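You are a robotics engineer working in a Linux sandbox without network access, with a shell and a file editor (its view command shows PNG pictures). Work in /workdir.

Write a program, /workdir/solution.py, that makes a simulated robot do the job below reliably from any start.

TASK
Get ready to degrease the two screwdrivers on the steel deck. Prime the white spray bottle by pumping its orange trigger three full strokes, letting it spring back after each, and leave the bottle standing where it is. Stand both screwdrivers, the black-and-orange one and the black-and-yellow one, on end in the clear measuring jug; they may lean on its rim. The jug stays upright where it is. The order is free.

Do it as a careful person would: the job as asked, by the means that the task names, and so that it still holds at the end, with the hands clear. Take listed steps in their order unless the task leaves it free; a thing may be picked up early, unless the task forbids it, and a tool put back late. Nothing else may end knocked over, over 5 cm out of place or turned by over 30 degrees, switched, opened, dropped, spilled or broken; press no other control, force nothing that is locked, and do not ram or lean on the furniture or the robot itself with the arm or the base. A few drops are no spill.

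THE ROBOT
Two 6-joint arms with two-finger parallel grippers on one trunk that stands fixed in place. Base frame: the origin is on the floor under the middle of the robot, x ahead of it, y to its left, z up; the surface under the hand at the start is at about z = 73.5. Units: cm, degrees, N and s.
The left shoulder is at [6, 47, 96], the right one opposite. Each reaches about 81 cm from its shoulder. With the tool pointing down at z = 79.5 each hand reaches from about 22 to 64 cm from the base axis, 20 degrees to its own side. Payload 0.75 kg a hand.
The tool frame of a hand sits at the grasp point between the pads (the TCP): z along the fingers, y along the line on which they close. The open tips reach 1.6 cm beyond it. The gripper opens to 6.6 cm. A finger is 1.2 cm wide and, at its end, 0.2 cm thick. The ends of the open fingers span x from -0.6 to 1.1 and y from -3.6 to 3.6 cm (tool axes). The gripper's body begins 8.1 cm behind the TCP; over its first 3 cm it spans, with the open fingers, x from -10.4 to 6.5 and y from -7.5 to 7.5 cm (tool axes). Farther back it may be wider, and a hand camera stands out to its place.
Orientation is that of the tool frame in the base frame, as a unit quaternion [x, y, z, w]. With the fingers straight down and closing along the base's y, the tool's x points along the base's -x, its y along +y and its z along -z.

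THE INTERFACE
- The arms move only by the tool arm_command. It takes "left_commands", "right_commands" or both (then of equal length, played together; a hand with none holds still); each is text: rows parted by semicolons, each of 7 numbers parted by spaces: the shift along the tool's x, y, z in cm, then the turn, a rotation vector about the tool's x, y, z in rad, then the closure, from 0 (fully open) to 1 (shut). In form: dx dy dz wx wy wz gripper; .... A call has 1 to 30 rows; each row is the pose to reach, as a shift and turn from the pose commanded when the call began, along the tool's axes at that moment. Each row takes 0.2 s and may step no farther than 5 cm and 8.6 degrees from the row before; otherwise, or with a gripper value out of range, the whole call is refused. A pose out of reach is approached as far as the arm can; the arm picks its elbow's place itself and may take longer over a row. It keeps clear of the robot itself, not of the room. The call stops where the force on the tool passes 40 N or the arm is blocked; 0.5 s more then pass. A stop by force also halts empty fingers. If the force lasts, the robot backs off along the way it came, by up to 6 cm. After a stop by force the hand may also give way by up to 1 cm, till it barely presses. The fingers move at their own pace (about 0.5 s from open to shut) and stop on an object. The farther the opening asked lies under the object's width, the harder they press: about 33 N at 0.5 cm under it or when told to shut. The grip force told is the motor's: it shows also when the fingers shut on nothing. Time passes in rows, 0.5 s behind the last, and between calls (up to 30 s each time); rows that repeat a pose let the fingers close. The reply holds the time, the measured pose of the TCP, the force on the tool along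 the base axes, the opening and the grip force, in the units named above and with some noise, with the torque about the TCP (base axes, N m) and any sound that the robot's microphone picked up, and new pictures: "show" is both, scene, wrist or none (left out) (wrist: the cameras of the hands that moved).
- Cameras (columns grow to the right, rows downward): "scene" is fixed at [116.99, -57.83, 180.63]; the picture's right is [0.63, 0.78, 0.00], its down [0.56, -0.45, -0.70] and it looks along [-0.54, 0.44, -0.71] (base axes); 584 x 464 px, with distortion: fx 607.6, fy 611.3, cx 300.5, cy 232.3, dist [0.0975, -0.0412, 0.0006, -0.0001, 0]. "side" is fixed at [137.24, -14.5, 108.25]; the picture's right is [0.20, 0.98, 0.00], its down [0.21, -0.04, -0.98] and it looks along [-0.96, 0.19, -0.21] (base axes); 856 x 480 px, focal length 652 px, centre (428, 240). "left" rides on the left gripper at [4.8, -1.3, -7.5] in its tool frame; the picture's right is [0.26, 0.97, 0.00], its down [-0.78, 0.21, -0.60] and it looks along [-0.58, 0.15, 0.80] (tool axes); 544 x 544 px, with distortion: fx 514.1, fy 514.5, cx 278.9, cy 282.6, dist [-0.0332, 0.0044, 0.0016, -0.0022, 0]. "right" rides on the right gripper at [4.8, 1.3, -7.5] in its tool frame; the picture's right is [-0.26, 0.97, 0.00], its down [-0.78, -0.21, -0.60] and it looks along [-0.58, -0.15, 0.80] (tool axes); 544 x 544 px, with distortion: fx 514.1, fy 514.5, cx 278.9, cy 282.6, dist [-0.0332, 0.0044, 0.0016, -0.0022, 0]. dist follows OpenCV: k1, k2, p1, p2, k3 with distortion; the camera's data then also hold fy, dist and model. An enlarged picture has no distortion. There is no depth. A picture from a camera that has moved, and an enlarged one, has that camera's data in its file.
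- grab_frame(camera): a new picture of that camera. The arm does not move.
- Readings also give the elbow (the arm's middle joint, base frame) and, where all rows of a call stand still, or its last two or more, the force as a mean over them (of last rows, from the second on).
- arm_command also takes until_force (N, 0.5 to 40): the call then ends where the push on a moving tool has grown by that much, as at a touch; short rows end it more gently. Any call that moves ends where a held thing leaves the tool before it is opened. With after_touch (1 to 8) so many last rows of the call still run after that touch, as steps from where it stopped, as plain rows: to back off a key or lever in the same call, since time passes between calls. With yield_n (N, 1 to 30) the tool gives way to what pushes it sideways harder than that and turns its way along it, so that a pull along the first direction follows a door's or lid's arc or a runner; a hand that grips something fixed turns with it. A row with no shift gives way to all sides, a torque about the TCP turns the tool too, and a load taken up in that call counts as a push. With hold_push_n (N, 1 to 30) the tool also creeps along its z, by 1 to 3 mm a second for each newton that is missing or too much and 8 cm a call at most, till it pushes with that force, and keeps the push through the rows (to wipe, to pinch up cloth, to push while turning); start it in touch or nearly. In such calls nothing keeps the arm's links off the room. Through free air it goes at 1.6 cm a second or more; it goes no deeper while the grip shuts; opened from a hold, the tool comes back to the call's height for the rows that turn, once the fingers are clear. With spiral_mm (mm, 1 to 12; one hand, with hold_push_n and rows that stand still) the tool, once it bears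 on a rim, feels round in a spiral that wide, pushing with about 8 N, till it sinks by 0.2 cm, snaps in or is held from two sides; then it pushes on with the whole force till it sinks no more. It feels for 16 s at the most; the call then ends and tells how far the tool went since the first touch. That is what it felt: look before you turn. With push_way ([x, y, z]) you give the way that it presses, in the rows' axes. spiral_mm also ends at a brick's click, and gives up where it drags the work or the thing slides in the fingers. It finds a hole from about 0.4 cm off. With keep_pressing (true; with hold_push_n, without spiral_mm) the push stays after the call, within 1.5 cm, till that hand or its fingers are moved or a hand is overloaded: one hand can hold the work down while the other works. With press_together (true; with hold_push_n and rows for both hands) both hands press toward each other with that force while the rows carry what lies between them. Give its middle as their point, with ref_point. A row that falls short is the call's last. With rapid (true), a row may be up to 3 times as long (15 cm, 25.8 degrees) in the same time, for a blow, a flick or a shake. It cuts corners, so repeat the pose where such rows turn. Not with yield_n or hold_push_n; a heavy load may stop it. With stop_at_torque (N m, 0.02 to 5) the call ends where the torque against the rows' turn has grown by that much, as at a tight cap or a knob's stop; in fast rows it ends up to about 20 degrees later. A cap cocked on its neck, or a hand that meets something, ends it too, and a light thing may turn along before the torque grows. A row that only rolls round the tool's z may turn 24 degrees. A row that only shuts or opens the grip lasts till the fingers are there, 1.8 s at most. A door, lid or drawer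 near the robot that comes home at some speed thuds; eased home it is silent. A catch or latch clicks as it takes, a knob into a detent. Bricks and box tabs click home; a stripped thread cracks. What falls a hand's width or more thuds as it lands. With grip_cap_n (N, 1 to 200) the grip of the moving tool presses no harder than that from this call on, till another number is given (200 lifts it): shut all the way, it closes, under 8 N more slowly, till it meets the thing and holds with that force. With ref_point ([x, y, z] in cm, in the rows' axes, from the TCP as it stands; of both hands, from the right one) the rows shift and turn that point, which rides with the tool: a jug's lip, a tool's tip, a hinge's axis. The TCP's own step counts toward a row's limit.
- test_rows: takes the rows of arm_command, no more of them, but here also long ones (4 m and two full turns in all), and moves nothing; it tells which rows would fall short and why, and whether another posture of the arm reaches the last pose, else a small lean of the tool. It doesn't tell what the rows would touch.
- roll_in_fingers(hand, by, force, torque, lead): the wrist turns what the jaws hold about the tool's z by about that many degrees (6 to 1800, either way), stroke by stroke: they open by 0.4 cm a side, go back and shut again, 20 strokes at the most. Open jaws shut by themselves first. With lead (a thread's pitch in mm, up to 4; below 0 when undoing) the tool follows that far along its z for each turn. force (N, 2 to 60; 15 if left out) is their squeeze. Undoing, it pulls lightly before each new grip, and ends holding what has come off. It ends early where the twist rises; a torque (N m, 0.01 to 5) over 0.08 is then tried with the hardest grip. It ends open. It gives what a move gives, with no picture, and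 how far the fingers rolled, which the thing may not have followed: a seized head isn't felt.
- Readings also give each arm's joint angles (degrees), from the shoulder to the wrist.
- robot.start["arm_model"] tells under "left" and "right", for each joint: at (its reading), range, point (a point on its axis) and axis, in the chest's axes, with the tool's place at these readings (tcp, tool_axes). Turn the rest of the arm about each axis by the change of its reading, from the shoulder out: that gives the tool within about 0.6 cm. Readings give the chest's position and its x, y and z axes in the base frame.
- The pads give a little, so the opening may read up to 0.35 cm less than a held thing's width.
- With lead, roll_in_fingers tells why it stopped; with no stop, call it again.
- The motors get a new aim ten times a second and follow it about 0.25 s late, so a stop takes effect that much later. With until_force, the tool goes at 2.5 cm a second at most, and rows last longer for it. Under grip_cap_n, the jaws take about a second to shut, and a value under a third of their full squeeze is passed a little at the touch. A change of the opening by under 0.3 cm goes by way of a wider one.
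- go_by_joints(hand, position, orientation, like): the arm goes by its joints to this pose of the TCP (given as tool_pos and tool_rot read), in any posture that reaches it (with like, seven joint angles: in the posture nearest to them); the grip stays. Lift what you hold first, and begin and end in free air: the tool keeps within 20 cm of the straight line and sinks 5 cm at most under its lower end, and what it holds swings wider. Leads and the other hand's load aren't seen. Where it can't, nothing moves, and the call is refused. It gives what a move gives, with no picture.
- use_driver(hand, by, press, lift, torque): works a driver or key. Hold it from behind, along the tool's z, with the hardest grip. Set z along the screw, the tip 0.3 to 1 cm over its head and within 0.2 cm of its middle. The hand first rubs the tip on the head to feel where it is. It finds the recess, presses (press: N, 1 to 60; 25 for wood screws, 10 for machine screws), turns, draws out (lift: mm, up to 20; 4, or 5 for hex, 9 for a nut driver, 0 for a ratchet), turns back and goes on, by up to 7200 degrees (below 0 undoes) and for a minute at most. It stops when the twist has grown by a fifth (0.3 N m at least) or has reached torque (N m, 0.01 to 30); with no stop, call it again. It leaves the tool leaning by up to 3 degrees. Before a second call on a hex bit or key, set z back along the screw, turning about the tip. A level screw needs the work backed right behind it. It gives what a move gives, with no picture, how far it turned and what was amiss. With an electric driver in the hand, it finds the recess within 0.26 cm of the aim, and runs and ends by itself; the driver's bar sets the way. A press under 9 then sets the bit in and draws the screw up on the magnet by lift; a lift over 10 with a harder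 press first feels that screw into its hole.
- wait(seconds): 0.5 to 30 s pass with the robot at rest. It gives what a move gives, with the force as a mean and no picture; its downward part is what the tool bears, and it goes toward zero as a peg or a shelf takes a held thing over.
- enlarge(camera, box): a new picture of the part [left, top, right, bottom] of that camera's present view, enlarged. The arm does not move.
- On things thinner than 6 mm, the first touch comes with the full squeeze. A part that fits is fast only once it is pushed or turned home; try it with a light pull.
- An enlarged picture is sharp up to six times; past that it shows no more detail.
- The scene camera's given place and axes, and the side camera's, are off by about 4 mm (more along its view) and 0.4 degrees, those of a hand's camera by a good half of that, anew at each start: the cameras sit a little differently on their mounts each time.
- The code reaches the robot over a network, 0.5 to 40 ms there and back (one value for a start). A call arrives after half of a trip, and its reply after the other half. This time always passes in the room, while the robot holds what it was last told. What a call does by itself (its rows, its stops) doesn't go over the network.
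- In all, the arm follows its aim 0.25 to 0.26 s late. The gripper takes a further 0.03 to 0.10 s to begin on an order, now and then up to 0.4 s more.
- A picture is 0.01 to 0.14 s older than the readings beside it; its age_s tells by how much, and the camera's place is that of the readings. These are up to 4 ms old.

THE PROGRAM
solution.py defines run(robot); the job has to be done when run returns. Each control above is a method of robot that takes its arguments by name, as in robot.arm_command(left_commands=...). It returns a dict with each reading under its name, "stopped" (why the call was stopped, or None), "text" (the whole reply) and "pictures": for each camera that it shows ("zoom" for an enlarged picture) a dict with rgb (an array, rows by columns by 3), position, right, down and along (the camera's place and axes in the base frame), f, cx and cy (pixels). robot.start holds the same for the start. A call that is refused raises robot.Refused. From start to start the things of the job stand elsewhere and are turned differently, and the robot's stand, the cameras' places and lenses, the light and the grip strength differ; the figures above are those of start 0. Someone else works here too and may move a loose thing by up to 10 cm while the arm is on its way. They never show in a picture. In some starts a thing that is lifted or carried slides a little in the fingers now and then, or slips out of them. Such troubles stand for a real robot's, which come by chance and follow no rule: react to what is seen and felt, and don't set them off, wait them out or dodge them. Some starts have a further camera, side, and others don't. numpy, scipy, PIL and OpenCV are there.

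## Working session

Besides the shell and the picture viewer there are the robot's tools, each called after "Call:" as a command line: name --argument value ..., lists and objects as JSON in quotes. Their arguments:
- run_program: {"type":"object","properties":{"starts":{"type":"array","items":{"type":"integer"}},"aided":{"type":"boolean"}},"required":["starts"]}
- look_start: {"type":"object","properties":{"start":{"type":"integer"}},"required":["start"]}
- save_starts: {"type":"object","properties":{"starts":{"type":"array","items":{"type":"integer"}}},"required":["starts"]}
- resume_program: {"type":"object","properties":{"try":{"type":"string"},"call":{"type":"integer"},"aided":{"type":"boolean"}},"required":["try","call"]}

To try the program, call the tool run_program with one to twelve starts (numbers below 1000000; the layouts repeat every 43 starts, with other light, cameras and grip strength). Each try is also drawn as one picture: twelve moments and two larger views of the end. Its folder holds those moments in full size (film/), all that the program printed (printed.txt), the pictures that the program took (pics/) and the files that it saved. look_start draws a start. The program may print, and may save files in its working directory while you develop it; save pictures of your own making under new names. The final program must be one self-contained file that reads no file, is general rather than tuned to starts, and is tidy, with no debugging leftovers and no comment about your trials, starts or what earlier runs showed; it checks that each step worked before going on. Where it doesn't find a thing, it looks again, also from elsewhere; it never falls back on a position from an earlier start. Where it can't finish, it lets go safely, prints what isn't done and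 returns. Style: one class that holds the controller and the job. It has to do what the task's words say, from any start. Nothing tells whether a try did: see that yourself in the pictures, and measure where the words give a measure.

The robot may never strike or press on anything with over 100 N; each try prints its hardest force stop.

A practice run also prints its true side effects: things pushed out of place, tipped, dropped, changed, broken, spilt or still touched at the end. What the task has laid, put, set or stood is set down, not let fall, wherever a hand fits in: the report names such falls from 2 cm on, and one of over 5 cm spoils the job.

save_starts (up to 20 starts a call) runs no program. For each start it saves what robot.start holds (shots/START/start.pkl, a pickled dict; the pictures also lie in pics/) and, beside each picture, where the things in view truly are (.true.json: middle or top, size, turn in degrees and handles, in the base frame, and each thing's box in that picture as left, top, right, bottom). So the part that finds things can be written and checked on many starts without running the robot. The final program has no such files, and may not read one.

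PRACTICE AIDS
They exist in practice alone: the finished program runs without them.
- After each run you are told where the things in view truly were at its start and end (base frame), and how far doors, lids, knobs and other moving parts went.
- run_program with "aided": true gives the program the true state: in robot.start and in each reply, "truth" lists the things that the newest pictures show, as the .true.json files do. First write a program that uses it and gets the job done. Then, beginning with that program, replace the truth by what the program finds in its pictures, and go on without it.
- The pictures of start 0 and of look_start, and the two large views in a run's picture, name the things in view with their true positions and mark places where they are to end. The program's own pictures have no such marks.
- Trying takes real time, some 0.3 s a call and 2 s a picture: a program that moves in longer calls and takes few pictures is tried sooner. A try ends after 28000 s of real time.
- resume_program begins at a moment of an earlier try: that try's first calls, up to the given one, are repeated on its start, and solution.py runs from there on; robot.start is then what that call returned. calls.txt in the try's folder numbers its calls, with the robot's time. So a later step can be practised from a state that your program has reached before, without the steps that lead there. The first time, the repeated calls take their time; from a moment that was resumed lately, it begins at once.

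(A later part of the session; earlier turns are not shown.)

Call:
run_program --starts '[1,3,4,5,7,8,9,10,11,13,14,15]' --aided true

```text
start 1: the program ran to its end; ended at 211 s after 186 calls; force stops 0; side effects: none; picture: runs/012_start1/film.png
truly, at the start (base frame, cm): spray bottle trigger middle [51.5, 7.1, 96.0], turned to -0.0 degrees (shut 0.0, open 20.0); cross screwdriver middle [48.9, -46.9, 75.0], turned -77.0 degrees; flat screwdriver middle [33.3, -17.4, 75.0], turned -92.0 degrees; camera light switch middle [37.6, 71.6, 102.0], turned to 25.0 degrees (shut -25.0, open 25.0); measuring jug middle [55.3, -20.3, 80.7], turned -13.0 degrees; tape measure middle [41.5, -54.3, 76.8], turned 90.0 degrees
truly, at the end (base frame, cm): spray bottle trigger middle [52.1, 6.7, 96.0], turned to -0.0 degrees (shut 0.0, open 20.0); cross screwdriver middle [54.7, -19.3, 83.0], turned 151.0 degrees; flat screwdriver middle [51.1, -19.1, 84.3], turned -62.0 degrees; tape measure middle [41.5, -54.3, 76.8], turned 90.0 degrees; measuring jug middle [55.3, -20.3, 80.7], turned -13.0 degrees
truly, parts that move: spray bottle trigger turns from 0 (shut) to 20 (open) degrees: -0 at the start, -0 to 20 on the way, -0 at the end; camera light switch turns from -25 (shut) to 25 (open) degrees: 25 at the start, 25 to 25 on the way, 25 at the end
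#53 pick orange right m 32.4 way -1 tilt 15 roll 0 g -2.0 o 6.6
Trouble: the orange screwdriver was lost from sight.
  (at #63 in stand)
#71 pick orange right m 32.4 way -1 tilt 15 roll 0 g -2.0 o 6.6
#127 searched ['orange'] missing set()
#133 pick yellow right m 31.6 way -1 tilt 15 roll 0 g -2.0 o 6.6
Done.

start 3: the program ran to its end; ended at 523 s after 385 calls; force stops 0; side effects: none; picture: runs/012_start3/film.png
truly, at the start (base frame, cm): spray bottle trigger middle [56.5, 12.1, 96.0], turned to -0.0 degrees (shut 0.0, open 20.0); cross screwdriver middle [63.0, -29.9, 75.0], turned -124.0 degrees; flat screwdriver middle [42.3, 5.2, 75.0], turned 92.0 degrees; camera light switch middle [42.6, 76.6, 102.0], turned to 25.0 degrees (shut -25.0, open 25.0); tape measure middle [51.3, -37.0, 76.8], turned 90.0 degrees; measuring jug middle [58.5, -8.2, 80.7], turned -79.0 degrees; spray bottle middle [56.5, 15.7, 87.0], turned 90.0 degrees
truly, at the end (base frame, cm): spray bottle trigger middle [55.9, 11.2, 96.0], turned to -0.0 degrees (shut 0.0, open 20.0); cross screwdriver middle [55.5, -7.5, 83.5], turned -29.0 degrees; flat screwdriver middle [39.2, -41.5, 75.0], turned 88.0 degrees; tape measure middle [51.3, -37.0, 76.8], turned 90.0 degrees
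truly, parts that move: spray bottle trigger turns from 0 (shut) to 20 (open) degrees: -0 at the start, -0 to 20 on the way, -0 at the end; camera light switch turns from -25 (shut) to 25 (open) degrees: 25 at the start, 25 to 25 on the way, 25 at the end
#61 pick orange right m 28.3 way -1 tilt -15 roll 9 g -1.5 o 6.6
#118 pick yellow right m 32.2 way -1 tilt 15 roll -9 g -2.2 o 6.6
Trouble: the jug is not to be seen under the screwdriver.
  (at #144 in stand)
#155 searched ['jug'] missing {'jug', 'yellow screwdriver'}
Trouble: the jug was not found.
  (at #155 in stand)
#166 searched ['jug'] missing {'jug', 'yellow screwdriver'}
Trouble: the jug was not found.
  (at #166 in stand)
#177 searched ['jug'] missing {'jug', 'yellow screwdriver'}
Trouble: the jug was not found.
  (at #177 in stand)
#206 pick yellow right m 32.0 way -1 tilt 15 roll 0 g -2.0 o 6.6
Trouble: the jug is not to be seen under the screwdriver.
  (at #231 in stand)
#242 searched ['jug'] missing {'jug', 'yellow screwdriver'}
Trouble: the jug was not found.
  (at #242 in stand)
#254 searched ['jug'] missing {'jug', 'yellow screwdriver'}
Trouble: the jug was not found.
  (at #254 in stand)
#266 searched ['jug'] missing {'jug', 'yellow screwdriver'}
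Trouble: the jug was not found.
  (at #266 in stand)
#296 pick yellow right m 32.0 way -1 tilt 15 roll 0 g -2.0 o 6.6
Trouble: the jug is not to be seen under the screwdriver.
  (at #325 in stand)
#336 searched ['jug'] missing {'jug', 'yellow screwdriver'}
Trouble: the jug was not found.
  (at #336 in stand)
#348 searched ['jug'] missing {'jug', 'yellow screwdriver'}
Trouble: the jug was not found.
  (at #348 in stand)
#360 searched ['jug'] missing {'jug', 'yellow screwdriver'}
Trouble: the jug was not found.
  (at #360 in stand)
Not done: the yellow screwdriver is not seen standing in the jug.

start 4: the program ran to its end; ended at 206 s after 184 calls; force stops 0; side effects: none; picture: runs/012_start4/film.png
truly, at the start (base frame, cm): spray bottle trigger middle [51.5, 7.1, 96.0], turned to -0.0 degrees (shut 0.0, open 20.0); cross screwdriver middle [49.1, -47.0, 75.0], turned -88.0 degrees; flat screwdriver middle [36.5, -12.8, 75.0], turned -127.0 degrees; measuring jug middle [54.6, -18.0, 80.7], turned 72.0 degrees; tape measure middle [41.5, -58.3, 76.8], turned 90.0 degrees
truly, at the end (base frame, cm): spray bottle trigger middle [51.5, 5.9, 96.0], turned to -0.0 degrees (shut 0.0, open 20.0); cross screwdriver middle [53.8, -22.2, 83.5], turned 114.0 degrees; flat screwdriver middle [52.7, -16.8, 84.1], turned -44.0 degrees; tape measure middle [41.5, -58.3, 76.8], turned 90.0 degrees
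truly, parts that move: spray bottle trigger turns from 0 (shut) to 20 (open) degrees: -0 at the start, -0 to 20 on the way, -0 at the end
#61 pick orange right m 32.1 way -1 tilt 15 roll 0 g -2.0 o 6.6
Trouble: the orange screwdriver was lost from sight.
  (at #71 in stand)
#79 pick orange right m 29.0 way -1 tilt -15 roll -9 g -1.5 o 6.6
#132 pick yellow right m 29.5 way 1 tilt 0 roll 0 g -1.8 o 6.6
Done.

start 5: the program ran to its end; ended at 215 s after 191 calls; force stops 0; side effects: none; picture: runs/012_start5/film.png
truly, at the start (base frame, cm): spray bottle trigger middle [51.5, 12.1, 96.0], turned to -0.0 degrees (shut 0.0, open 20.0); cross screwdriver middle [51.8, -28.2, 75.0], turned -168.0 degrees; flat screwdriver middle [34.0, -2.8, 75.0], turned -117.0 degrees; tape measure middle [35.4, -37.0, 76.8], turned 90.0 degrees; measuring jug middle [52.2, -8.5, 80.7], turned -168.0 degrees; block battery middle [79.7, -38.3, 74.4], turned 90.0 degrees; block battery middle [79.8, -41.1, 74.4], turned 90.0 degrees; block battery middle [82.0, -31.4, 74.4], turned 84.0 degrees; block battery middle [79.8, -43.9, 74.4], turned 90.0 degrees; block battery middle [82.3, -28.6, 74.4], turned 85.0 degrees
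truly, at the end (base frame, cm): spray bottle trigger middle [52.0, 11.0, 96.0], turned to -0.0 degrees (shut 0.0, open 20.0); cross screwdriver middle [55.6, -8.6, 82.7], turned -173.0 degrees; jug top [54.8, -8.7, 73.9], turned -167.0 degrees; flat screwdriver middle [51.3, -8.8, 84.3], turned 63.0 degrees; tape measure middle [35.4, -37.0, 76.8], turned 90.0 degrees
truly, parts that move: spray bottle trigger turns from 0 (shut) to 20 (open) degrees: -0 at the start, -0 to 20 on the way, -0 at the end
#57 pick orange right m 29.5 way 1 tilt 0 roll 0 g -1.8 o 6.6
Trouble: the orange screwdriver was lost from sight.
  (at #68 in stand)
#76 pick orange right m 29.4 way 1 tilt 0 roll -10 g -1.8 o 6.6
#132 pick yellow left m 29.9 way -1 tilt 15 roll 0 g -2.0 o 6.6
Done.

start 7: the program ran to its end; ended at 193 s after 167 calls; force stops 0; side effects: none; picture: runs/012_start7/film.png
truly, at the start (base frame, cm): spray bottle trigger middle [51.5, 12.1, 96.0], turned to -0.0 degrees (shut 0.0, open 20.0); cross screwdriver middle [39.7, -38.3, 75.0], turned 173.0 degrees; flat screwdriver middle [33.9, -11.8, 75.0], turned 99.0 degrees; measuring jug middle [57.6, -18.5, 80.7], turned 126.0 degrees; tape measure middle [41.5, -53.7, 76.8], turned 90.0 degrees
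truly, at the end (base frame, cm): spray bottle trigger middle [51.2, 11.6, 96.0], turned to -0.0 degrees (shut 0.0, open 20.0); cross screwdriver middle [58.0, -17.1, 83.9], turned -108.0 degrees; flat screwdriver middle [55.8, -21.3, 84.3], turned -8.0 degrees; tape measure middle [41.5, -53.7, 76.8], turned 90.0 degrees
truly, parts that move: spray bottle trigger turns from 0 (shut) to 20 (open) degrees: -0 at the start, -0 to 20 on the way, -0 at the end
#59 pick orange right m 32.0 way -1 tilt 15 roll 0 g -2.0 o 6.6
#113 pick yellow right m 32.5 way -1 tilt 15 roll 0 g -2.0 o 6.6
Done.

start 8: the program ran to its end; ended at 207 s after 182 calls; force stops 0; side effects: none; picture: runs/012_start8/film.png
truly, at the start (base frame, cm): spray bottle trigger middle [51.5, 7.1, 96.0], turned to -0.0 degrees (shut 0.0, open 20.0); cross screwdriver middle [37.4, -30.5, 75.0], turned 73.0 degrees; flat screwdriver middle [37.3, -7.0, 75.0], turned -70.0 degrees; camera light switch middle [37.6, 71.6, 102.0], turned to 25.0 degrees (shut -25.0, open 25.0); measuring jug middle [57.2, -12.0, 80.7], turned -12.0 degrees; tape measure middle [41.5, -52.2, 76.8], turned 90.0 degrees
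truly, at the end (base frame, cm): spray bottle trigger middle [51.5, 6.4, 96.0], turned to -0.0 degrees (shut 0.0, open 20.0); cross screwdriver middle [56.7, -12.6, 83.0], turned -155.0 degrees; flat screwdriver middle [52.4, -12.4, 84.3], turned -10.0 degrees; camera light switch middle [37.6, 71.6, 102.0], turned to 25.0 degrees (shut -25.0, open 25.0); tape measure middle [41.5, -52.2, 76.8], turned 90.0 degrees
truly, parts that move: spray bottle trigger turns from 0 (shut) to 20 (open) degrees: -0 at the start, -0 to 20 on the way, -0 at the end; camera light switch turns from -25 (shut) to 25 (open) degrees: 25 at the start, 25 to 25 on the way, 25 at the end
#10 searched ['bottle', 'jug', 'orange', 'yellow', 'tape m'] missing set()
#60 pick orange right m 32.2 way -1 tilt 15 roll 0 g -2.0 o 6.6
Trouble: the orange screwdriver was lost from sight.
  (at #70 in stand)
#78 pick orange right m 31.8 way -1 tilt 27 roll 0 g -2.2 o 6.6
#132 pick yellow right m 31.2 way -1 tilt 0 roll 0 g -1.8 o 6.6
Done.

start 9: the program ran to its end; ended at 420 s after 307 calls; force stops 1, the hardest at 47 N; side effects: none; picture: runs/012_start9/film.png
truly, at the start (base frame, cm): spray bottle trigger middle [51.5, 17.1, 96.0], turned to -0.0 degrees (shut 0.0, open 20.0); cross screwdriver middle [57.1, -27.6, 75.0], turned 1.0 degrees; flat screwdriver middle [36.9, 9.7, 75.0], turned 171.0 degrees; measuring jug middle [59.5, 2.8, 80.7], turned -86.0 degrees; tape measure middle [41.5, -38.6, 76.8], turned 90.0 degrees; spray bottle middle [51.5, 20.7, 87.0], turned 90.0 degrees
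truly, at the end (base frame, cm): spray bottle trigger middle [52.2, 16.4, 96.0], turned to -0.0 degrees (shut 0.0, open 20.0); cross screwdriver middle [55.8, 6.6, 82.8], turned 108.0 degrees; flat screwdriver middle [54.1, 8.6, 83.2], turned 13.0 degrees; tape measure middle [41.5, -38.6, 76.8], turned 90.0 degrees; spray bottle middle [51.8, 20.1, 87.0], turned 96.0 degrees
truly, parts that move: spray bottle trigger turns from 0 (shut) to 20 (open) degrees: -0 at the start, -0 to 20 on the way, -0 at the end
#16 searched ['bottle', 'jug', 'orange', 'yellow', 'tape m'] missing set()
#68 pick orange right m 31.9 way -1 tilt 27 roll -8 g -2.6 o 6.6
#124 pick yellow left m 26.8 way -1 tilt 0 roll 0 g -1.8 o 6.6
Trouble: the way to the yellow screwdriver is no longer free.
  (at #133 in stand)
#140 pick yellow left m 27.0 way -1 tilt -15 roll -9 g -1.5 o 6.6
Trouble: the yellow screwdriver was lost from sight.
  (at #150 in stand)
#158 pick yellow left m 27.0 way -1 tilt -15 roll -9 g -1.5 o 6.6
Trouble: the yellow screwdriver is not where it was.
  (at #166 in stand)
#173 pick yellow left m -18.8 way -1 tilt -15 roll 9 g -0.3 o 6.6
Trouble: the jug is not where it was.
  (at #206 in stand)
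#210 STOP stopped in row 7 (left hand): the force on the tool passed its limit at 47 N (the readings are from after the 
Trouble: the left arm was stopped: stopped in row 7 (left hand): the force on the tool passed its limit at 47 N (the readings are from after the stop); the commanded pose is now the measured one.
  (at #210 in lay_down)
#212 slid [-0.1 -0.3  1. ] [-0. -9. -2.]
#237 searched ['yellow'] missing set()
#250 pick yellow left m 31.8 way -1 tilt 15 roll 0 g -2.0 o 6.6
Done.

start 10: the program ran to its end; ended at 193 s after 170 calls; force stops 0; side effects: none; picture: runs/012_start10/film.png
truly, at the start (base frame, cm): spray bottle trigger middle [51.5, 12.1, 96.0], turned to -0.0 degrees (shut 0.0, open 20.0); cross screwdriver middle [36.7, -32.9, 75.0], turned 168.0 degrees; flat screwdriver middle [40.1, -4.8, 75.0], turned -94.0 degrees; tape measure middle [41.5, -46.3, 76.8], turned 90.0 degrees; measuring jug middle [56.1, -16.8, 80.7], turned 41.0 degrees
truly, at the end (base frame, cm): spray bottle trigger middle [51.4, 10.8, 96.0], turned to -0.0 degrees (shut 0.0, open 20.0); cross screwdriver middle [55.6, -17.2, 82.9], turned 164.0 degrees; flat screwdriver middle [52.3, -16.7, 83.8], turned -36.0 degrees; tape measure middle [41.5, -46.3, 76.8], turned 90.0 degrees
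truly, parts that move: spray bottle trigger turns from 0 (shut) to 20 (open) degrees: -0 at the start, -0 to 20 on the way, -0 at the end
#59 pick orange right m 32.4 way -1 tilt 15 roll 0 g -2.0 o 6.6
#111 pick yellow left m 28.6 way -1 tilt 15 roll 9 g -2.2 o 6.6
Done.

start 11: the program ran to its end; ended at 188 s after 167 calls; force stops 0; side effects: none; picture: runs/012_start11/film.png
truly, at the start (base frame, cm): spray bottle trigger middle [51.3, 12.2, 96.0], turned to -0.0 degrees (shut 0.0, open 20.0); cross screwdriver middle [58.5, -27.2, 75.0], turned 95.0 degrees; flat screwdriver middle [37.9, 0.7, 75.0], turned 135.0 degrees; tape measure middle [46.5, -37.0, 76.8], turned 90.0 degrees; measuring jug middle [57.5, -3.9, 80.7], turned 65.0 degrees
truly, at the end (base frame, cm): spray bottle trigger middle [51.8, 11.2, 96.0], turned to -0.0 degrees (shut 0.0, open 20.0); cross screwdriver middle [56.3, -5.1, 82.9], turned -66.0 degrees; flat screwdriver middle [56.0, -8.8, 83.7], turned 39.0 degrees; tape measure middle [46.5, -37.0, 76.8], turned 90.0 degrees
truly, parts that move: spray bottle trigger turns from 0 (shut) to 20 (open) degrees: -0 at the start, -0 to 20 on the way, -0 at the end; camera light switch turns from -25 (shut) to 25 (open) degrees: 25 at the start, 25 to 25 on the way, 25 at the end
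#60 pick orange right m 32.4 way -1 tilt 15 roll 0 g -2.0 o 6.6
#115 pick yellow right m 28.8 way -1 tilt 0 roll -10 g -1.8 o 6.6
Done.

start 13: the program ran to its end; ended at 187 s after 174 calls; force stops 0; side effects: none; picture: runs/012_start13/film.png
truly, at the start (base frame, cm): spray bottle trigger middle [51.5, 12.1, 96.0], turned to -0.0 degrees (shut 0.0, open 20.0); cross screwdriver middle [55.3, -24.6, 75.0], turned 50.0 degrees; flat screwdriver middle [35.3, -10.4, 75.0], turned -73.0 degrees; tape measure middle [36.3, -37.0, 76.8], turned 90.0 degrees; measuring jug middle [54.1, -3.9, 80.7], turned -20.0 degrees; spray bottle middle [51.5, 15.7, 87.0], turned 90.0 degrees
truly, at the end (base frame, cm): spray bottle trigger middle [51.7, 11.2, 96.0], turned to -0.0 degrees (shut 0.0, open 20.0); cross screwdriver middle [55.0, -3.8, 83.7], turned -152.0 degrees; flat screwdriver middle [49.6, -2.8, 84.1], turned -31.0 degrees; tape measure middle [36.3, -37.0, 76.8], turned 90.0 degrees; spray bottle middle [51.7, 14.9, 87.0], turned 90.0 degrees
truly, parts that move: spray bottle trigger turns from 0 (shut) to 20 (open) degrees: -0 at the start, -0 to 20 on the way, -0 at the end
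#10 searched ['bottle', 'jug', 'orange', 'yellow', 'tape m'] missing set()
#64 pick orange right m 32.6 way -1 tilt 15 roll 0 g -2.0 o 6.6
#122 pick yellow right m 31.9 way -1 tilt 0 roll 0 g -1.8 o 6.6
Done.

start 14: the program ran to its end; ended at 203 s after 182 calls; force stops 0; side effects: none; picture: runs/012_start14/film.png
truly, at the start (base frame, cm): spray bottle trigger middle [51.5, 7.1, 96.0], turned to -0.0 degrees (shut 0.0, open 20.0); cross screwdriver middle [56.0, -30.7, 75.0], turned -6.0 degrees; flat screwdriver middle [37.6, -0.3, 75.0], turned -88.0 degrees; measuring jug middle [55.8, -9.6, 80.7], turned 45.0 degrees; tape measure middle [41.5, -37.6, 76.8], turned 90.0 degrees; spray bottle middle [51.5, 10.8, 87.0], turned 90.0 degrees
truly, at the end (base frame, cm): spray bottle trigger middle [51.2, 6.4, 96.0], turned to -0.0 degrees (shut 0.0, open 20.0); cross screwdriver middle [55.2, -10.6, 82.9], turned 171.0 degrees; jug top [54.8, -10.7, 73.9], turned 45.0 degrees; flat screwdriver middle [51.5, -10.2, 84.2], turned 35.0 degrees; tape measure middle [41.5, -37.6, 76.8], turned 90.0 degrees
truly, parts that move: spray bottle trigger turns from 0 (shut) to 20 (open) degrees: -0 at the start, -0 to 20 on the way, -0 at the end
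#57 pick orange right m 32.3 way -1 tilt 15 roll -9 g -2.2 o 6.6
#114 pick yellow left m 30.2 way -1 tilt 15 roll 0 g -2.0 o 6.6
Trouble: the yellow screwdriver was lost from sight.
  (at #123 in stand)
#130 pick yellow left m 30.2 way -1 tilt 15 roll 0 g -2.0 o 6.6
Done.

start 15: the program ran to its end; ended at 202 s after 172 calls; force stops 0; side effects: none; picture: runs/012_start15/film.png
truly, at the start (base frame, cm): spray bottle trigger middle [56.5, 17.1, 96.0], turned to -0.0 degrees (shut 0.0, open 20.0); cross screwdriver middle [41.7, -19.1, 75.0], turned 173.0 degrees; flat screwdriver middle [38.9, 1.3, 75.0], turned 110.0 degrees; tape measure middle [46.5, -34.8, 76.8], turned 90.0 degrees; measuring jug middle [56.9, -2.5, 80.7], turned 136.0 degrees
truly, at the end (base frame, cm): spray bottle trigger middle [56.5, 16.4, 96.0], turned to -0.0 degrees (shut 0.0, open 20.0); cross screwdriver middle [60.0, -5.0, 83.7], turned 168.0 degrees; flat screwdriver middle [55.0, -3.6, 84.2], turned 16.0 degrees; tape measure middle [46.5, -34.8, 76.8], turned 90.0 degrees; spray bottle middle [56.6, 20.1, 87.0], turned 89.0 degrees
truly, parts that move: spray bottle trigger turns from 0 (shut) to 20 (open) degrees: -0 at the start, -0 to 20 on the way, -0 at the end
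#14 searched ['bottle', 'jug', 'orange', 'yellow', 'tape m'] missing set()
#68 pick orange right m 31.5 way -1 tilt 15 roll -9 g -2.2 o 6.6
#121 pick yellow right m 31.7 way -1 tilt 15 roll -9 g -2.2 o 6.6
Done.
```

```bash
cd /workdir && wc -l src/*.py && cat src/e_job.py
```

```text
   79 src/a_head.py
  107 src/b_shapes.py
  330 src/c_vision.py
  225 src/d_arm.py
  673 src/e_job.py
 1414 total
# ---------------------------------------------------------------- the job

# The scores from which a sighting counts: found afresh, and followed from a known pose.
SURE, LIKELY = 0.68, 0.55
# In the bottle's frame: where the tool stands between trigger and collar, and where the rear finger bears.
PUMP_POINT, COLLAR_BACK = np.array([-1.45, 0, 20.3]), np.array([1.63, 0, 21.2])
PUMP_APPROACH = [(7.5, 0, -14), (2.5, 0, -6.5), (-0.4, 0, -3.6), (-0.4, 0, -2.8), (-0.4, 0, 0)]
# How far a joint's aim has to lie from its angle before it moves down, and up. The shoulder's is for a long reach.
LEADS = rad([[-0.2, -2.3, -0.5, -0.2, -0.2, -0.2], [0.2, -0.1, 0.5, 0.2, 0.2, 0.2]])
# Where the hands stand to search the deck: hand, x, y and the heading in which its camera looks.
VANTAGES = [('right', 27, -45, 0), ('right', 27, -24, 0), ('right', 27, -8, 15), ('right', 47, -36, 90),
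            ('right', 47, -26, -90), ('left', 27, 12, -15), ('left', 47, 36, -90), ('left', 27, 38, 0)]
PARKING = {hand: pose((27, 45 * SIDE[hand], 106), np.pi * Y) for hand in HANDS}
OTHER = dict(zip(HANDS, HANDS[::-1]))


class Job:
    """The controller for both arms, what is known about the deck, and the steps of the job."""

    def __init__(self, robot):
        self.robot = robot
        self.reading = dict(robot.start)
        self.heard = ''
        first_views = {camera: camera_of(picture) for camera, picture in robot.start['pictures'].items()}
        self.scene = first_views['scene']
        self.greys = {camera: deck_colour(view) for camera, view in first_views.items()}
        # For each hand: the commanded pose and closure, what its joints' leads have learnt, its load as (name, pose
        # in the tool frame), the poses that take it back to free air, and the errors of its camera's place.
        self.aim = {hand: self.tool(hand) for hand in HANDS}
        self.closure = dict.fromkeys(HANDS, 0.0)
        self.trim = {hand: np.zeros_like(LEADS) for hand in HANDS}
        self.held = dict.fromkeys(HANDS)
        self.way_out = {hand: [] for hand in HANDS}
        self.mounts = {hand: [] for hand in HANDS}
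        self.bias = {hand: np.zeros(3) for hand in HANDS}
        # The things' poses, where the scene camera last saw them, which of the poses are its own, and which things
        # its last picture showed.
        self.things, self.surveyed, self.anchors, self.in_view = {}, {}, set(), set()
        self.handle = np.zeros(len(JUG_YAWS))
        self.missing, self.lifted, self.in_jug = set(SHAPES), set(), set()
        self.strokes = 0

    # ------------------------------------------------------------ readings and moves

    def call(self, control, **arguments):
        reply = getattr(self.robot, control)(**arguments)
        self.reading.update(reply)
        self.heard += str(reply.get('heard') or '')
        return reply

    def tool(self, hand):
        return pose(self.reading[hand + '_tool_pos'], Rotation.from_quat(self.reading[hand + '_tool_rot']).as_rotvec())

    def joints(self, hand):
        return joints_for(hand, self.tool(hand))

    def opening(self, hand):
        return self.reading[hand + '_opening']

    def carried(self, hand):
        """The balls that fill the hand and what it holds."""
        load = [driver_balls(*self.held[hand])] if self.held[hand] else []
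        return np.vstack([finger_balls(self.opening(hand)), hand_balls(hand)] + load)

    def send(self, hand, aims, closures):
        """Plays tool poses and closures as rows. Gives the reason if the robot stopped on the way."""
        rows, last = [], self.aim[hand]
        for aim, closure in zip(aims, closures):
            distance, angle = gap(last, aim)
            count = int(max(distance / 4.6, angle / 0.14)) + 1
            rows += [(step, closure) for step in between(last, aim, np.arange(1, count + 1) / count)]
            last = aim
        while rows:
            count = len(rows) if len(rows) <= 30 else min(30, len(rows) - 8)
            batch, rows = rows[:count], rows[count:]
            steps = [(inverse(self.aim[hand]) @ aim, closure) for aim, closure in batch]
            text = ';'.join(' '.join(f'{value:.5f}' for value in (*step[:3, 3], *turn_of(step), closure))
                            for step, closure in steps)
            stopped = self.call('arm_command', **{hand + '_commands': text})['stopped']
            self.aim[hand], self.closure[hand] = batch[-1]
            if stopped:
                self.aim[hand] = self.tool(hand)
                return stopped
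        return None

    def follow(self, hand, path, closures=None, learn=False, may_stop=False):
        """Moves along joint angles. Each joint's aim leads it by what friction and sag take, which it may learn."""
        now = self.joints(hand)
        lead = wrap(joints_for(hand, self.aim[hand]) - now)
        aims = []
        for joints, tool in zip(path, links(hand, path)[2]):
            reach = np.clip((np.linalg.norm((tool[:3, 3] - SHOULDER[hand])[:2]) - 15) / 35, 0.15, 1.2)
            down, up = LEADS * (1, reach, 1, 1, 1, 1) + self.trim[hand]
            lead = np.clip(lead + 10 * (joints - now), np.minimum(down, up - 1e-3), up)
            aims.append(joints + lead)
            now = joints
        closures = [self.closure[hand]] * len(path) if closures is None else list(closures)
        stopped = self.send(hand, links(hand, aims + aims[-1:])[2], closures + closures[-1:])
        if stopped and not may_stop:
            raise RuntimeError(f'the {hand} arm was stopped: {stopped}')
        if learn and not stopped:
            miss = 0.7 * np.clip(wrap(now - self.joints(hand)), -0.012, 0.012)
            self.trim[hand] = np.clip(self.trim[hand] + miss * [lead <= down, lead >= up], -rad(1.5), rad(1.5))
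        return stopped

    def line(self, hand, goals, pace):
        """Joint angles along straight lines from the tool through these poses, about pace (cm) apart."""
        frames, last = [], self.tool(hand)
        for goal in goals:
            distance, angle = gap(last, goal)
            count = int(max(distance, 25 * angle) / pace) + 1
            shares = np.arange(1.0, count + 1)
            if goal is goals[-1]:
                shares = np.append(shares[:-1], count - np.array([0.4, 0.1, 0]))
            frames.extend(between(last, goal, shares / count))
            last = goal
        path = joints_for(hand, np.array(frames))
        if leeway(path).min() < -rad(2) or np.abs(np.diff([self.joints(hand), *path], axis=0)).max() > 0.6:
            raise RuntimeError(f'the {hand} arm cannot follow a straight line there')
        return path

    def glide(self, hand, *goals, pace=1.5, within=np.inf):
        """Moves the tool in straight lines through these poses, and corrects it till it is within so much of the
        last one along each of its axes."""
        self.follow(hand, self.line(hand, goals, pace), learn=pace <= 1.5)
        for _ in range(3):
            if np.all(np.abs((inverse(goals[-1]) @ self.tool(hand))[:3, 3]) < within):
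                break
            self.follow(hand, self.line(hand, goals[-1:], pace), learn=True)

    def obstacles(self, hand, skip=None):
        """A tree of points on everything that this hand must not touch."""
        clouds = [place(frame, SKINS[name]) for name, frame in self.things.items() if name != skip]
        if 'jug' in self.things:
            yaws = JUG_YAWS[self.handle > self.handle.max() - 1.5]
            clouds.append(place(pose(self.things['jug'][:3, 3]) @ turned(Z, yaws), JUG_TRIM).reshape(-1, 3))
        if not {'bottle', 'jug'} <= set(self.things):
            clouds.append(np.mgrid[34:68:2, -60:42:2, DECK + 27:DECK + 28].reshape(3, -1).T)
        centres, radii = arm_balls(OTHER[hand], self.joints(OTHER[hand]), self.carried(OTHER[hand]))
        clouds.append((centres[:, None] + radii[:, None, None] * np.vstack([np.eye(3), -np.eye(3)])).reshape(-1, 3))
        return cKDTree(np.vstack(clouds))

    def back_out(self, hand):
        """Takes the tool out from among things, by the poses that were kept for that."""
        way, self.way_out[hand] = self.way_out[hand], []
        if way:
            self.glide(hand, *way, pace=0.8)

    def travel(self, hand, goal):
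        """Takes the tool to a pose on a way that keeps clear of things."""
        self.back_out(hand)
        corners = route(hand, self.joints(hand), joints_for(hand, goal), self.carried(hand), self.obstacles(hand))
        if corners is None:
            raise RuntimeError(f'the {hand} arm finds no free way')
        fine = sweep(corners, 0.25)
        tools = links(hand, fine)[2]
        turns = Rotation.from_matrix(np.swapaxes(tools[:-1, :3, :3], 1, 2) @ tools[1:, :3, :3]).magnitude()
        effort = np.maximum.reduce([np.linalg.norm(np.diff(tools[:, :3, 3], axis=0), axis=1) / 3.5, turns / 0.125,
                                    np.abs(np.diff(fine, axis=0)).max(1) / 0.16])
        run = np.append(0, np.cumsum(effort))
        speeds = np.ones(int(run[-1]) + 4)
        speeds[:2], speeds[-2:] = (0.3, 0.7), (0.6, 0.25)
        self.follow(hand, fine[np.searchsorted(run, np.cumsum(speeds) / speeds.sum() * run[-1]).clip(0, len(run) - 1)])

    def set_opening(self, hand, opening):
        self.send(hand, [self.aim[hand]] * 3, [1 - min(opening / WIDEST, 1)] * 3)

    def park(self, hand):
        """Takes an empty hand out of the way, and opens it."""
        if self.held[hand]:
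            return
        if np.any(np.array(gap(self.tool(hand), PARKING[hand])) > (4, 0.5)):
            self.travel(hand, PARKING[hand])
        if self.closure[hand] > 0:
            self.set_opening(hand, WIDEST)

    def draw_back(self):
        """Takes both hands from where they start, which may be beside the post, to their parking places."""
        for hand in HANDS:
            tool = self.tool(hand)
            x, y, z = tool[:3, 3]
            stops = (x, min(y, 52), z), (min(x, 30), min(y, 52), max(z, 104)), PARKING[hand][:3, 3]
            self.glide(hand, *(shifted(tool, stop - tool[:3, 3]) for stop in stops), pace=3)

    # ------------------------------------------------------------ looking

    def scene_view(self, centre=None, radius=0.0):
        """A new view from the scene camera; with a centre, enlarged to so many cm around it. None if it is outside."""
        if centre is None:
            picture = self.call('grab_frame', camera='scene')['pictures']['scene']
        else:
            pixel, depth = project(self.scene, centre)
            half = radius * self.scene['lens'][0, 0] / max(depth, 20)
            box = np.clip([pixel - half, pixel + half], 0, self.scene['seen'].shape[::-1])
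            if (box[1] - box[0]).min() < 0.8 * half:
                return None
            picture = self.call('enlarge', camera='scene', box=[int(side) for side in box.ravel()])['pictures']['zoom']
        return classify(camera_of(picture), self.greys['scene'])

    def hand_view(self, hand):
        """A new view from a hand's camera, with the fingers masked. Open fingers tell how the camera is mounted."""
        view = classify(camera_of(self.call('grab_frame', camera=hand)['pictures'][hand]), self.greys[hand])
        tool, fingers = self.tool(hand), finger_shape(self.opening(hand))
        if self.opening(hand) > WIDEST - 0.2:
            shift, share = fit(view, fingers, lambda numbers: tool @ pose(numbers), [0.25] * 3, ('dark',), 30)
            if share > 0.6:
                self.mounts[hand].append(shift)
        if self.mounts[hand]:
            view['pose'] = shifted(view['pose'], -tool[:3, :3] @ np.median(self.mounts[hand], 0))
        view['pivot'] = tool[:3, 3]
        mask(view, fingers, tool)
        return view

    def note(self, name, frame, sighting=None):
        """Keeps where a thing was seen. Without a sighting on the deck, it is a screwdriver in the jug."""
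        if name == 'jug':
            stayed = name in self.things and not moved(name, self.things[name], frame, 3)
            self.handle = 0.7 * self.handle * stayed + sighting['handle']
            for inside in self.in_jug:
                self.things[inside] = shifted(self.things[inside], frame[:3, 3] - self.things[name][:3, 3])
        if sighting is None:
            self.in_jug.add(name)
        self.things[name] = frame
        self.missing.discard(name)
        self.anchors.discard(name)

    def forget(self, name):
        """Takes a thing as missing, to be looked for afresh. Its last pose is still kept clear of."""
        self.missing.add(name)
        self.in_jug.discard(name)
        self.surveyed.pop(name, None)

    def loose_things(self):
        held = [load[0] for load in self.held.values() if load]
        return [name for name in SHAPES if name not in self.in_jug and name not in held]

    def unaccounted(self):
        """The screwdrivers that have left the fingers and have not been seen since."""
        return [name for name in self.loose_things() if name in self.lifted & self.missing]

    def survey(self):
        """Looks at the deck with the scene camera. A sighting that repeats the last one tells nothing new."""
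        wide, self.in_view = self.scene_view(), set()
        for name in self.loose_things():
            rough = sight(wide, name)
            close = rough and rough['score'] > 0.1 and self.scene_view(place(rough['pose'], ANCHOR[name]), 17)
            fine = close and sight(close, name, rough['state'][:2], (12, 12))
            if not fine or fine['score'] < (LIKELY if name == 'jug' else SURE) or fine['shown'] < 0.8:
                continue
            self.in_view.add(name)
            if name not in self.surveyed or moved(name, self.surveyed[name], fine['pose'], 0.8):
                self.note(name, fine['pose'], fine)
                self.surveyed[name] = fine['pose']
                self.anchors.add(name)
        close = self.unaccounted() and self.scene_view(self.things['jug'][:3, 3] + JUG_HEIGHT * Z, 14)
        for name in self.unaccounted() if close else []:
            seen = sight_standing(close, name, self.things['jug'])
            if seen['score'] > LIKELY:
                self.note(name, seen['pose'])

    def look_from(self, hand, target=None):
        """Notes the things that a hand's camera sees, and gives their sightings in that arm's own terms.

        It overrules the scene camera about its target, and about things that the scene camera doesn't see now.
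        """
        view = self.hand_view(hand)
        sightings = {name: sight(view, name) for name in self.loose_things()}
        sightings = {name: seen for name, seen in sightings.items()
                     if seen and seen['score'] > SURE and seen['shown'] > (0.4 if name == target else 0.6)}
        frames = {name: resting(name, *seen['state']) for name, seen in sightings.items()}
        ranges = {name: gap(frame, self.tool(hand))[0] for name, frame in frames.items()}
< truncated lines 279-378 >
...13, 0.4))
        return bottle

    def squeeze(self, hand, bottle, grip, closures):
        """Works the fingers while the hand shifts and rolls, so that one stays on the collar and the other
        follows the trigger's arc."""
        shares = np.clip((np.array(closures) - 0.1) / 0.22, 0, 1)
        tools = np.array([bottle @ pose(COLLAR_BACK, -rad(2.5) * share * Y) @ pose(0.75 * share * X - COLLAR_BACK)
                          @ grip for share in shares])
        if self.follow(hand, joints_for(hand, tools), closures, may_stop=True):
            self.follow(hand, joints_for(hand, tools[-3:]), closures[-3:], may_stop=True)
            self.set_opening(hand, WIDEST * (1 - closures[-1]))

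    def stroke_is_full(self, hand, bottle):
        """The pump clicks at the end of its stroke. Failing that, the jaws' width and the picture have to agree."""
        if 'click' in self.heard:
            return True
        if not 3.9 < self.opening(hand) < 5.0:
            return False
        view = self.hand_view(hand)
        full, short = (track(view, 'bottle', bottle, 0.8, rad(2), bottle_shape(pull))['score']
                       for pull in (STROKE, 0.7 * STROKE))
        return full > max(short, LIKELY)

    @staticmethod
    def way_from_trigger(bottle, grip):
        """Poses that lower the fingers to the thin neck, under the trigger, and draw them off."""
        below = bottle @ pose((0.5, 0, -1.7)) @ grip
        return [bottle @ pose(-1.4 * Z) @ grip, below, below @ pose(-3 * Z), below @ pose(-7 * Z),
                bottle @ grip @ pose(PUMP_APPROACH[0])]

    def leave_trigger(self, hand, bottle, grip):
        """Draws the fingers off, and goes back if the bottle is seen to come along."""
        for _ in range(3):
            way = self.way_from_trigger(bottle, grip)
            self.glide(hand, *way[:2], pace=0.4, within=(0.25, 0.4, 1))
            self.way_out[hand] = way[3:]
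            self.glide(hand, way[2], pace=0.6)
            if gap(self.see_head(hand, bottle), bottle)[0] < 1.2:
                break
            self.glide(hand, way[1], pace=0.6, within=0.6)
            bottle = self.see_head(hand, bottle)
        self.park(hand)

    def prime(self):
        self.locate('bottle')
        hand, grip = self.plan_pumping()
        bottle = self.reach_trigger(hand, grip)
        steps = np.arange(0.07, 0.4, 0.06)
        while self.strokes < 3:
            self.heard = ''
            self.squeeze(hand, bottle, grip, [*steps, 1, 1])
            full = self.stroke_is_full(hand, bottle)
            self.strokes += full
            self.squeeze(hand, bottle, grip, [*steps[::-1], 0, 0])
            bottle = self.centre_on_trigger(hand, bottle, grip)
            if not full:
                raise RuntimeError('the trigger did not go all the way')
        self.leave_trigger(hand, bottle, grip)

    # ------------------------------------------------------------ the screwdrivers

    def plan_standing(self, hand, name, in_hand):
        others = [place(self.things[other], SKINS[other]) for other in self.in_jug]
        return stand_option(hand, name, in_hand, self.things['jug'], self.obstacles(hand, name),
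                            cKDTree(np.vstack(others)) if others else None, self.scene['pose'][:3, 3])

    def plan_grasp(self, name, lying):
        """The best (merit, hand, grip, opening) for both picking and standing a screwdriver, or None.

        A grip that cannot stand it has a merit under zero. It serves to lay it in a better place.
        """
        options = [(merit, hand, grip, opening) for hand in HANDS
                   for merit, grip, opening in grasp_options(hand, lying, self.obstacles(hand, name))]
        kinds, plans = set(), []
        for merit, hand, grip, opening in sorted(options, key=lambda option: -option[0]):
            kind = hand, round(grip[0, 2], 1), grip[0, 0] > 0, round(grip[0, 3])
            if kind not in kinds and sum(plan[0] > 0 for plan in plans) < 10:
                kinds.add(kind)
                stand = self.plan_standing(hand, name, inverse(grip))
                plans.append((merit + (stand[0] + 20 if stand else -20), hand, grip, opening))
        return max(plans, key=lambda plan: plan[0], default=None)

    def pick_up(self, name):
        """Grips a screwdriver's handle by the hand's camera and lifts it. Gives the hand."""
        plan = self.plan_grasp(name, self.things[name])
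        if plan is None:
            raise RuntimeError(f'no hand can reach the {name}')
        _, hand, grip, opening = plan
        stops = grasp_stops(grip)
        lying = self.approach(hand, name, stops, opening)
        self.glide(hand, lying @ stops[1], within=0.6)
        lying = self.follow_thing(hand, name, lying)
        self.way_out[hand].insert(0, self.tool(hand))
        if opening < WIDEST:
            self.set_opening(hand, opening)
        self.glide(hand, *(lying @ stops[2:]), pace=0.8, within=0.3)
        self.set_opening(hand, 0)
        self.forget(name)
        miss = (inverse(self.tool(hand)) @ lying)[:3, 3] - inverse(grip)[:3, 3]
        self.held[hand] = name, shifted(inverse(grip), miss * (1, 0, 1))
        self.check_grip(hand)
        self.lifted.add(name)
        del self.things[name]
        self.way_out[hand] = [shifted(self.tool(hand), 8 * Z)]
        self.back_out(hand)
        return hand

    def check_grip(self, hand):
        if not 2.0 < self.opening(hand) < 3.9:
            name, self.held[hand] = self.held[hand][0], None
            raise RuntimeError(f'the {name} is not in the fingers')

    def see_load(self, hand):
        """Checks that the screwdriver is still held, and sees how it lies in the fingers. Gives the view."""
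        self.check_grip(hand)
        name, in_hand = self.held[hand]
        view, tool = self.hand_view(hand), self.tool(hand)

        def near(guess):
            return match(view, name, lambda numbers: tool @ pose(numbers[:3], numbers[3:]) @ guess,
                         [0.8, 0.15, 0.4, rad(1.5), rad(6), rad(1.5)], 1.0)

        seen = near(in_hand)
        if seen['score'] < SURE:
            slides = [pose(turn=swing * Y) @ in_hand @ pose(along * X) for swing in rad([-30, -15, 0, 15, 30])
                      for along in (-1.5, 0, 1.5)]
            seen = max([seen] + [near(guess) for guess in slides], key=lambda found: found['score'])
        if seen['score'] > LIKELY:
            self.held[hand] = name, inverse(tool) @ seen['pose']
        mask(view, SHAPES[name], tool @ self.held[hand][1])
        return view

    def see_error(self, hand, error):
        """What takes poses near the jug into this arm's own terms, given a guess at it; None if no camera sees the
        jug. The hand's camera sees the rim under the screwdriver, and the scene camera sees both from the side."""
        view, jug = self.see_load(hand), self.things['jug']
        name, in_hand = self.held[hand]
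        for inside in self.in_jug:
            mask(view, SHAPES[inside], error @ self.things[inside])
        rim = sight_rim(view, error @ jug)
        by_hand = rim['pose'] @ inverse(jug) if rim and rim['score'] > SURE else None
        view = self.scene_view(jug[:3, 3] + 19 * Z, 22)
        seen = view and sight(view, 'jug', jug[:2, 3], (12, 12))
        if not seen or seen['score'] < LIKELY:
            return by_hand
        if moved('jug', jug, seen['pose'], 1.5):
            raise RuntimeError('the jug is not where it was')
        error, driver = error if by_hand is None else by_hand, self.tool(hand) @ in_hand
        fingers = [(None, place(inverse(in_hand), points)) for _, points in finger_shape(self.opening(hand))]
        shifts = np.mgrid[-5:5.1:0.5, -5:5.1:0.5, :1].T.reshape(-1, 3)
        seen = seek(view, name, [shifted(inverse(error) @ driver, shift) for shift in shifts], SHAPES[name] + fingers)
        return driver @ inverse(seen['pose']) if seen['score'] > LIKELY else error

    def touch_down(self, hand, goal):
        """Lowers the tool in short steps, from a little above this pose, till what it holds bears on something."""
        self.glide(hand, shifted(goal, Z), pace=0.8, within=0.5)
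        for up in (0.3, -0.4, -1.1):
            height = self.tool(hand)[2, 3]
            self.follow(hand, self.line(hand, [shifted(goal, up * Z)], 0.4))
            if height - self.tool(hand)[2, 3] < 0.3 and self.tool(hand)[2, 3] - goal[2, 3] > up + 0.4:
                break
        self.follow(hand, [self.joints(hand)])

    def let_go(self, hand, way_out):
        """Opens the fingers, draws them off and finds where the screwdriver has come to rest."""
        name, in_hand = self.held[hand]
        self.things[name] = self.tool(hand) @ in_hand
        self.set_opening(hand, RELEASE_OPENING)
        self.held[hand], self.way_out[hand] = None, way_out
        self.park(hand)
        self.locate(name)

    def lay_down(self, hand):
        """Lays the held screwdriver on the deck, in a free place from which it can be taken to the jug."""
        self.back_out(hand)
        self.see_load(hand)
        name, in_hand = self.held[hand]
        spots = lay_options(hand, name, in_hand, self.obstacles(hand))
        if not len(spots):
            raise RuntimeError(f'there is no place to lay the {name} down')
        spot = max(spots[:60:5], key=lambda lying: (self.plan_grasp(name, lying) or [-np.inf])[0])
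        goal = spot @ inverse(in_hand)
        self.travel(hand, shifted(goal, 8 * Z))
        self.way_out[hand] = [self.tool(hand)]
        self.touch_down(hand, goal)
        self.let_go(hand, [self.tool(hand) @ pose(-7 * Z)])

    def carry_over_jug(self, hand):
        """Brings the held screwdriver above the jug. Gives the pose in which it is to stand, or None if the hand
        cannot stand it as it holds it."""
        name = self.held[hand][0]
        self.back_out(hand)
        self.see_load(hand)
        self.locate('jug')
        for _ in range(4):
            before, in_hand = dict(self.things), self.held[hand][1]
            option = self.plan_standing(hand, name, in_hand)
            if option is None:
                return None
            _, tip, side, spin = option
            upright, leaning = (standing(name, self.things['jug'], tip, side, short) @ turned(X, spin)
                                for short in (1.5, 0.5))
            self.travel(hand, shifted(upright, HOVER * Z) @ inverse(in_hand))
            self.see_load(hand)
            self.survey()
            slide, swing = gap(in_hand, self.held[hand][1])
            near = [other for other, frame in self.things.items() if gap(frame, self.things['jug'])[0] < 25]
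            if slide < 1 and swing < rad(10) and not any(
                    other not in before or moved(other, before[other], self.things[other], 2) for other in near):
                return upright, leaning
        raise RuntimeError(f'the {name} could not be brought over the jug')

    def lower_into_jug(self, hand, upright, leaning):
        """Lowers the screwdriver through the jug's mouth, leans it toward the rim and sets it on the floor."""
        error = np.eye(4)
        for _ in range(5):
            error = self.see_error(hand, error)
            if error is None:
                self.forget('jug')
                raise RuntimeError('the jug is not to be seen under the screwdriver')
            above = error @ shifted(upright, HOVER * Z) @ inverse(self.held[hand][1])
            if gap(self.tool(hand), above)[0] < 1:
                break
            self.glide(hand, above, within=0.5)
        self.way_out[hand] = [self.tool(hand)]
        self.glide(hand, error @ shifted(upright, 6 * Z) @ inverse(self.held[hand][1]), within=0.5)
        seen = self.see_error(hand, error)
        if seen is not None:
            if gap(seen @ upright, error @ upright)[0] > 2.5:
                raise RuntimeError('the jug is not where it was')
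            error = seen
        self.touch_down(hand, error @ leaning @ inverse(self.held[hand][1]))
        self.let_go(hand, [shifted(self.tool(hand) @ pose(-7 * Z), 2.8 * Z)])

    def stand(self, name):
        hand = next((hand for hand in HANDS if self.held[hand]), None)
        if hand is None:
            self.locate(name, 'jug')
            if name in self.in_jug:
                return
            hand = self.pick_up(name)
        if self.held[hand][0] == name and (poses := self.carry_over_jug(hand)):
            self.lower_into_jug(hand, *poses)
        else:
            self.lay_down(hand)

    # ------------------------------------------------------------ the whole

    def attempt(self, step, *arguments):
        """Runs a step, and tells whether it ran through. Says what stopped it."""
        try:
            step(*arguments)
            return True
        except (RuntimeError, self.robot.Refused) as trouble:
            print(f'Trouble: {trouble}.')
            return False

    def recover(self, hand):
        """Frees a hand after trouble. It keeps a screwdriver that it still holds."""
        if self.held[hand]:
            self.attempt(self.check_grip, hand)
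        if not self.held[hand] and self.closure[hand] > 0:
            self.set_opening(hand, self.opening(hand) + 2.2)
        self.back_out(hand)
        self.park(hand)

    def work(self, done, step, *arguments):
        """Repeats a step till it is done, a few times at most. It ends with both hands empty and parked."""
        for _ in range(4):
            if not done() and not self.attempt(step, *arguments):
                for hand in HANDS:
                    self.attempt(self.recover, hand)
        for hand in HANDS * 2:
            if not self.attempt(self.lay_down if self.held[hand] else self.park, hand):
                self.attempt(self.recover, hand)

    def check_all(self):
        """Looks afresh at the bottle, the jug and the screwdrivers in it."""
        for name in ('bottle', 'jug', *self.in_jug):
            self.forget(name)
        self.locate('bottle', 'jug', *DRIVERS)

    def run(self):
        self.attempt(self.draw_back)
        self.attempt(self.search, SHAPES)
        for _ in range(3):
            self.work(lambda: self.strokes == 3, self.prime)
            for name in DRIVERS:
                self.work(lambda: name in self.in_jug, self.stand, name)
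            self.attempt(self.check_all)
            if self.strokes == 3 and self.in_jug == set(DRIVERS):
                break
        for hand in HANDS:
            self.attempt(self.park, hand)
        undone = [f'the bottle has had {self.strokes} of its 3 strokes'] * (self.strokes < 3)
        undone += [f'the {name} is not seen standing in the jug' for name in DRIVERS if name not in self.in_jug]
        undone += [f'the {name} is not seen upright' for name in ('bottle', 'jug') if name in self.missing]
        print('Not done: ' + '; '.join(undone) + '.' if undone else 'Done.')


def run(robot):
    Job(robot).run()
```

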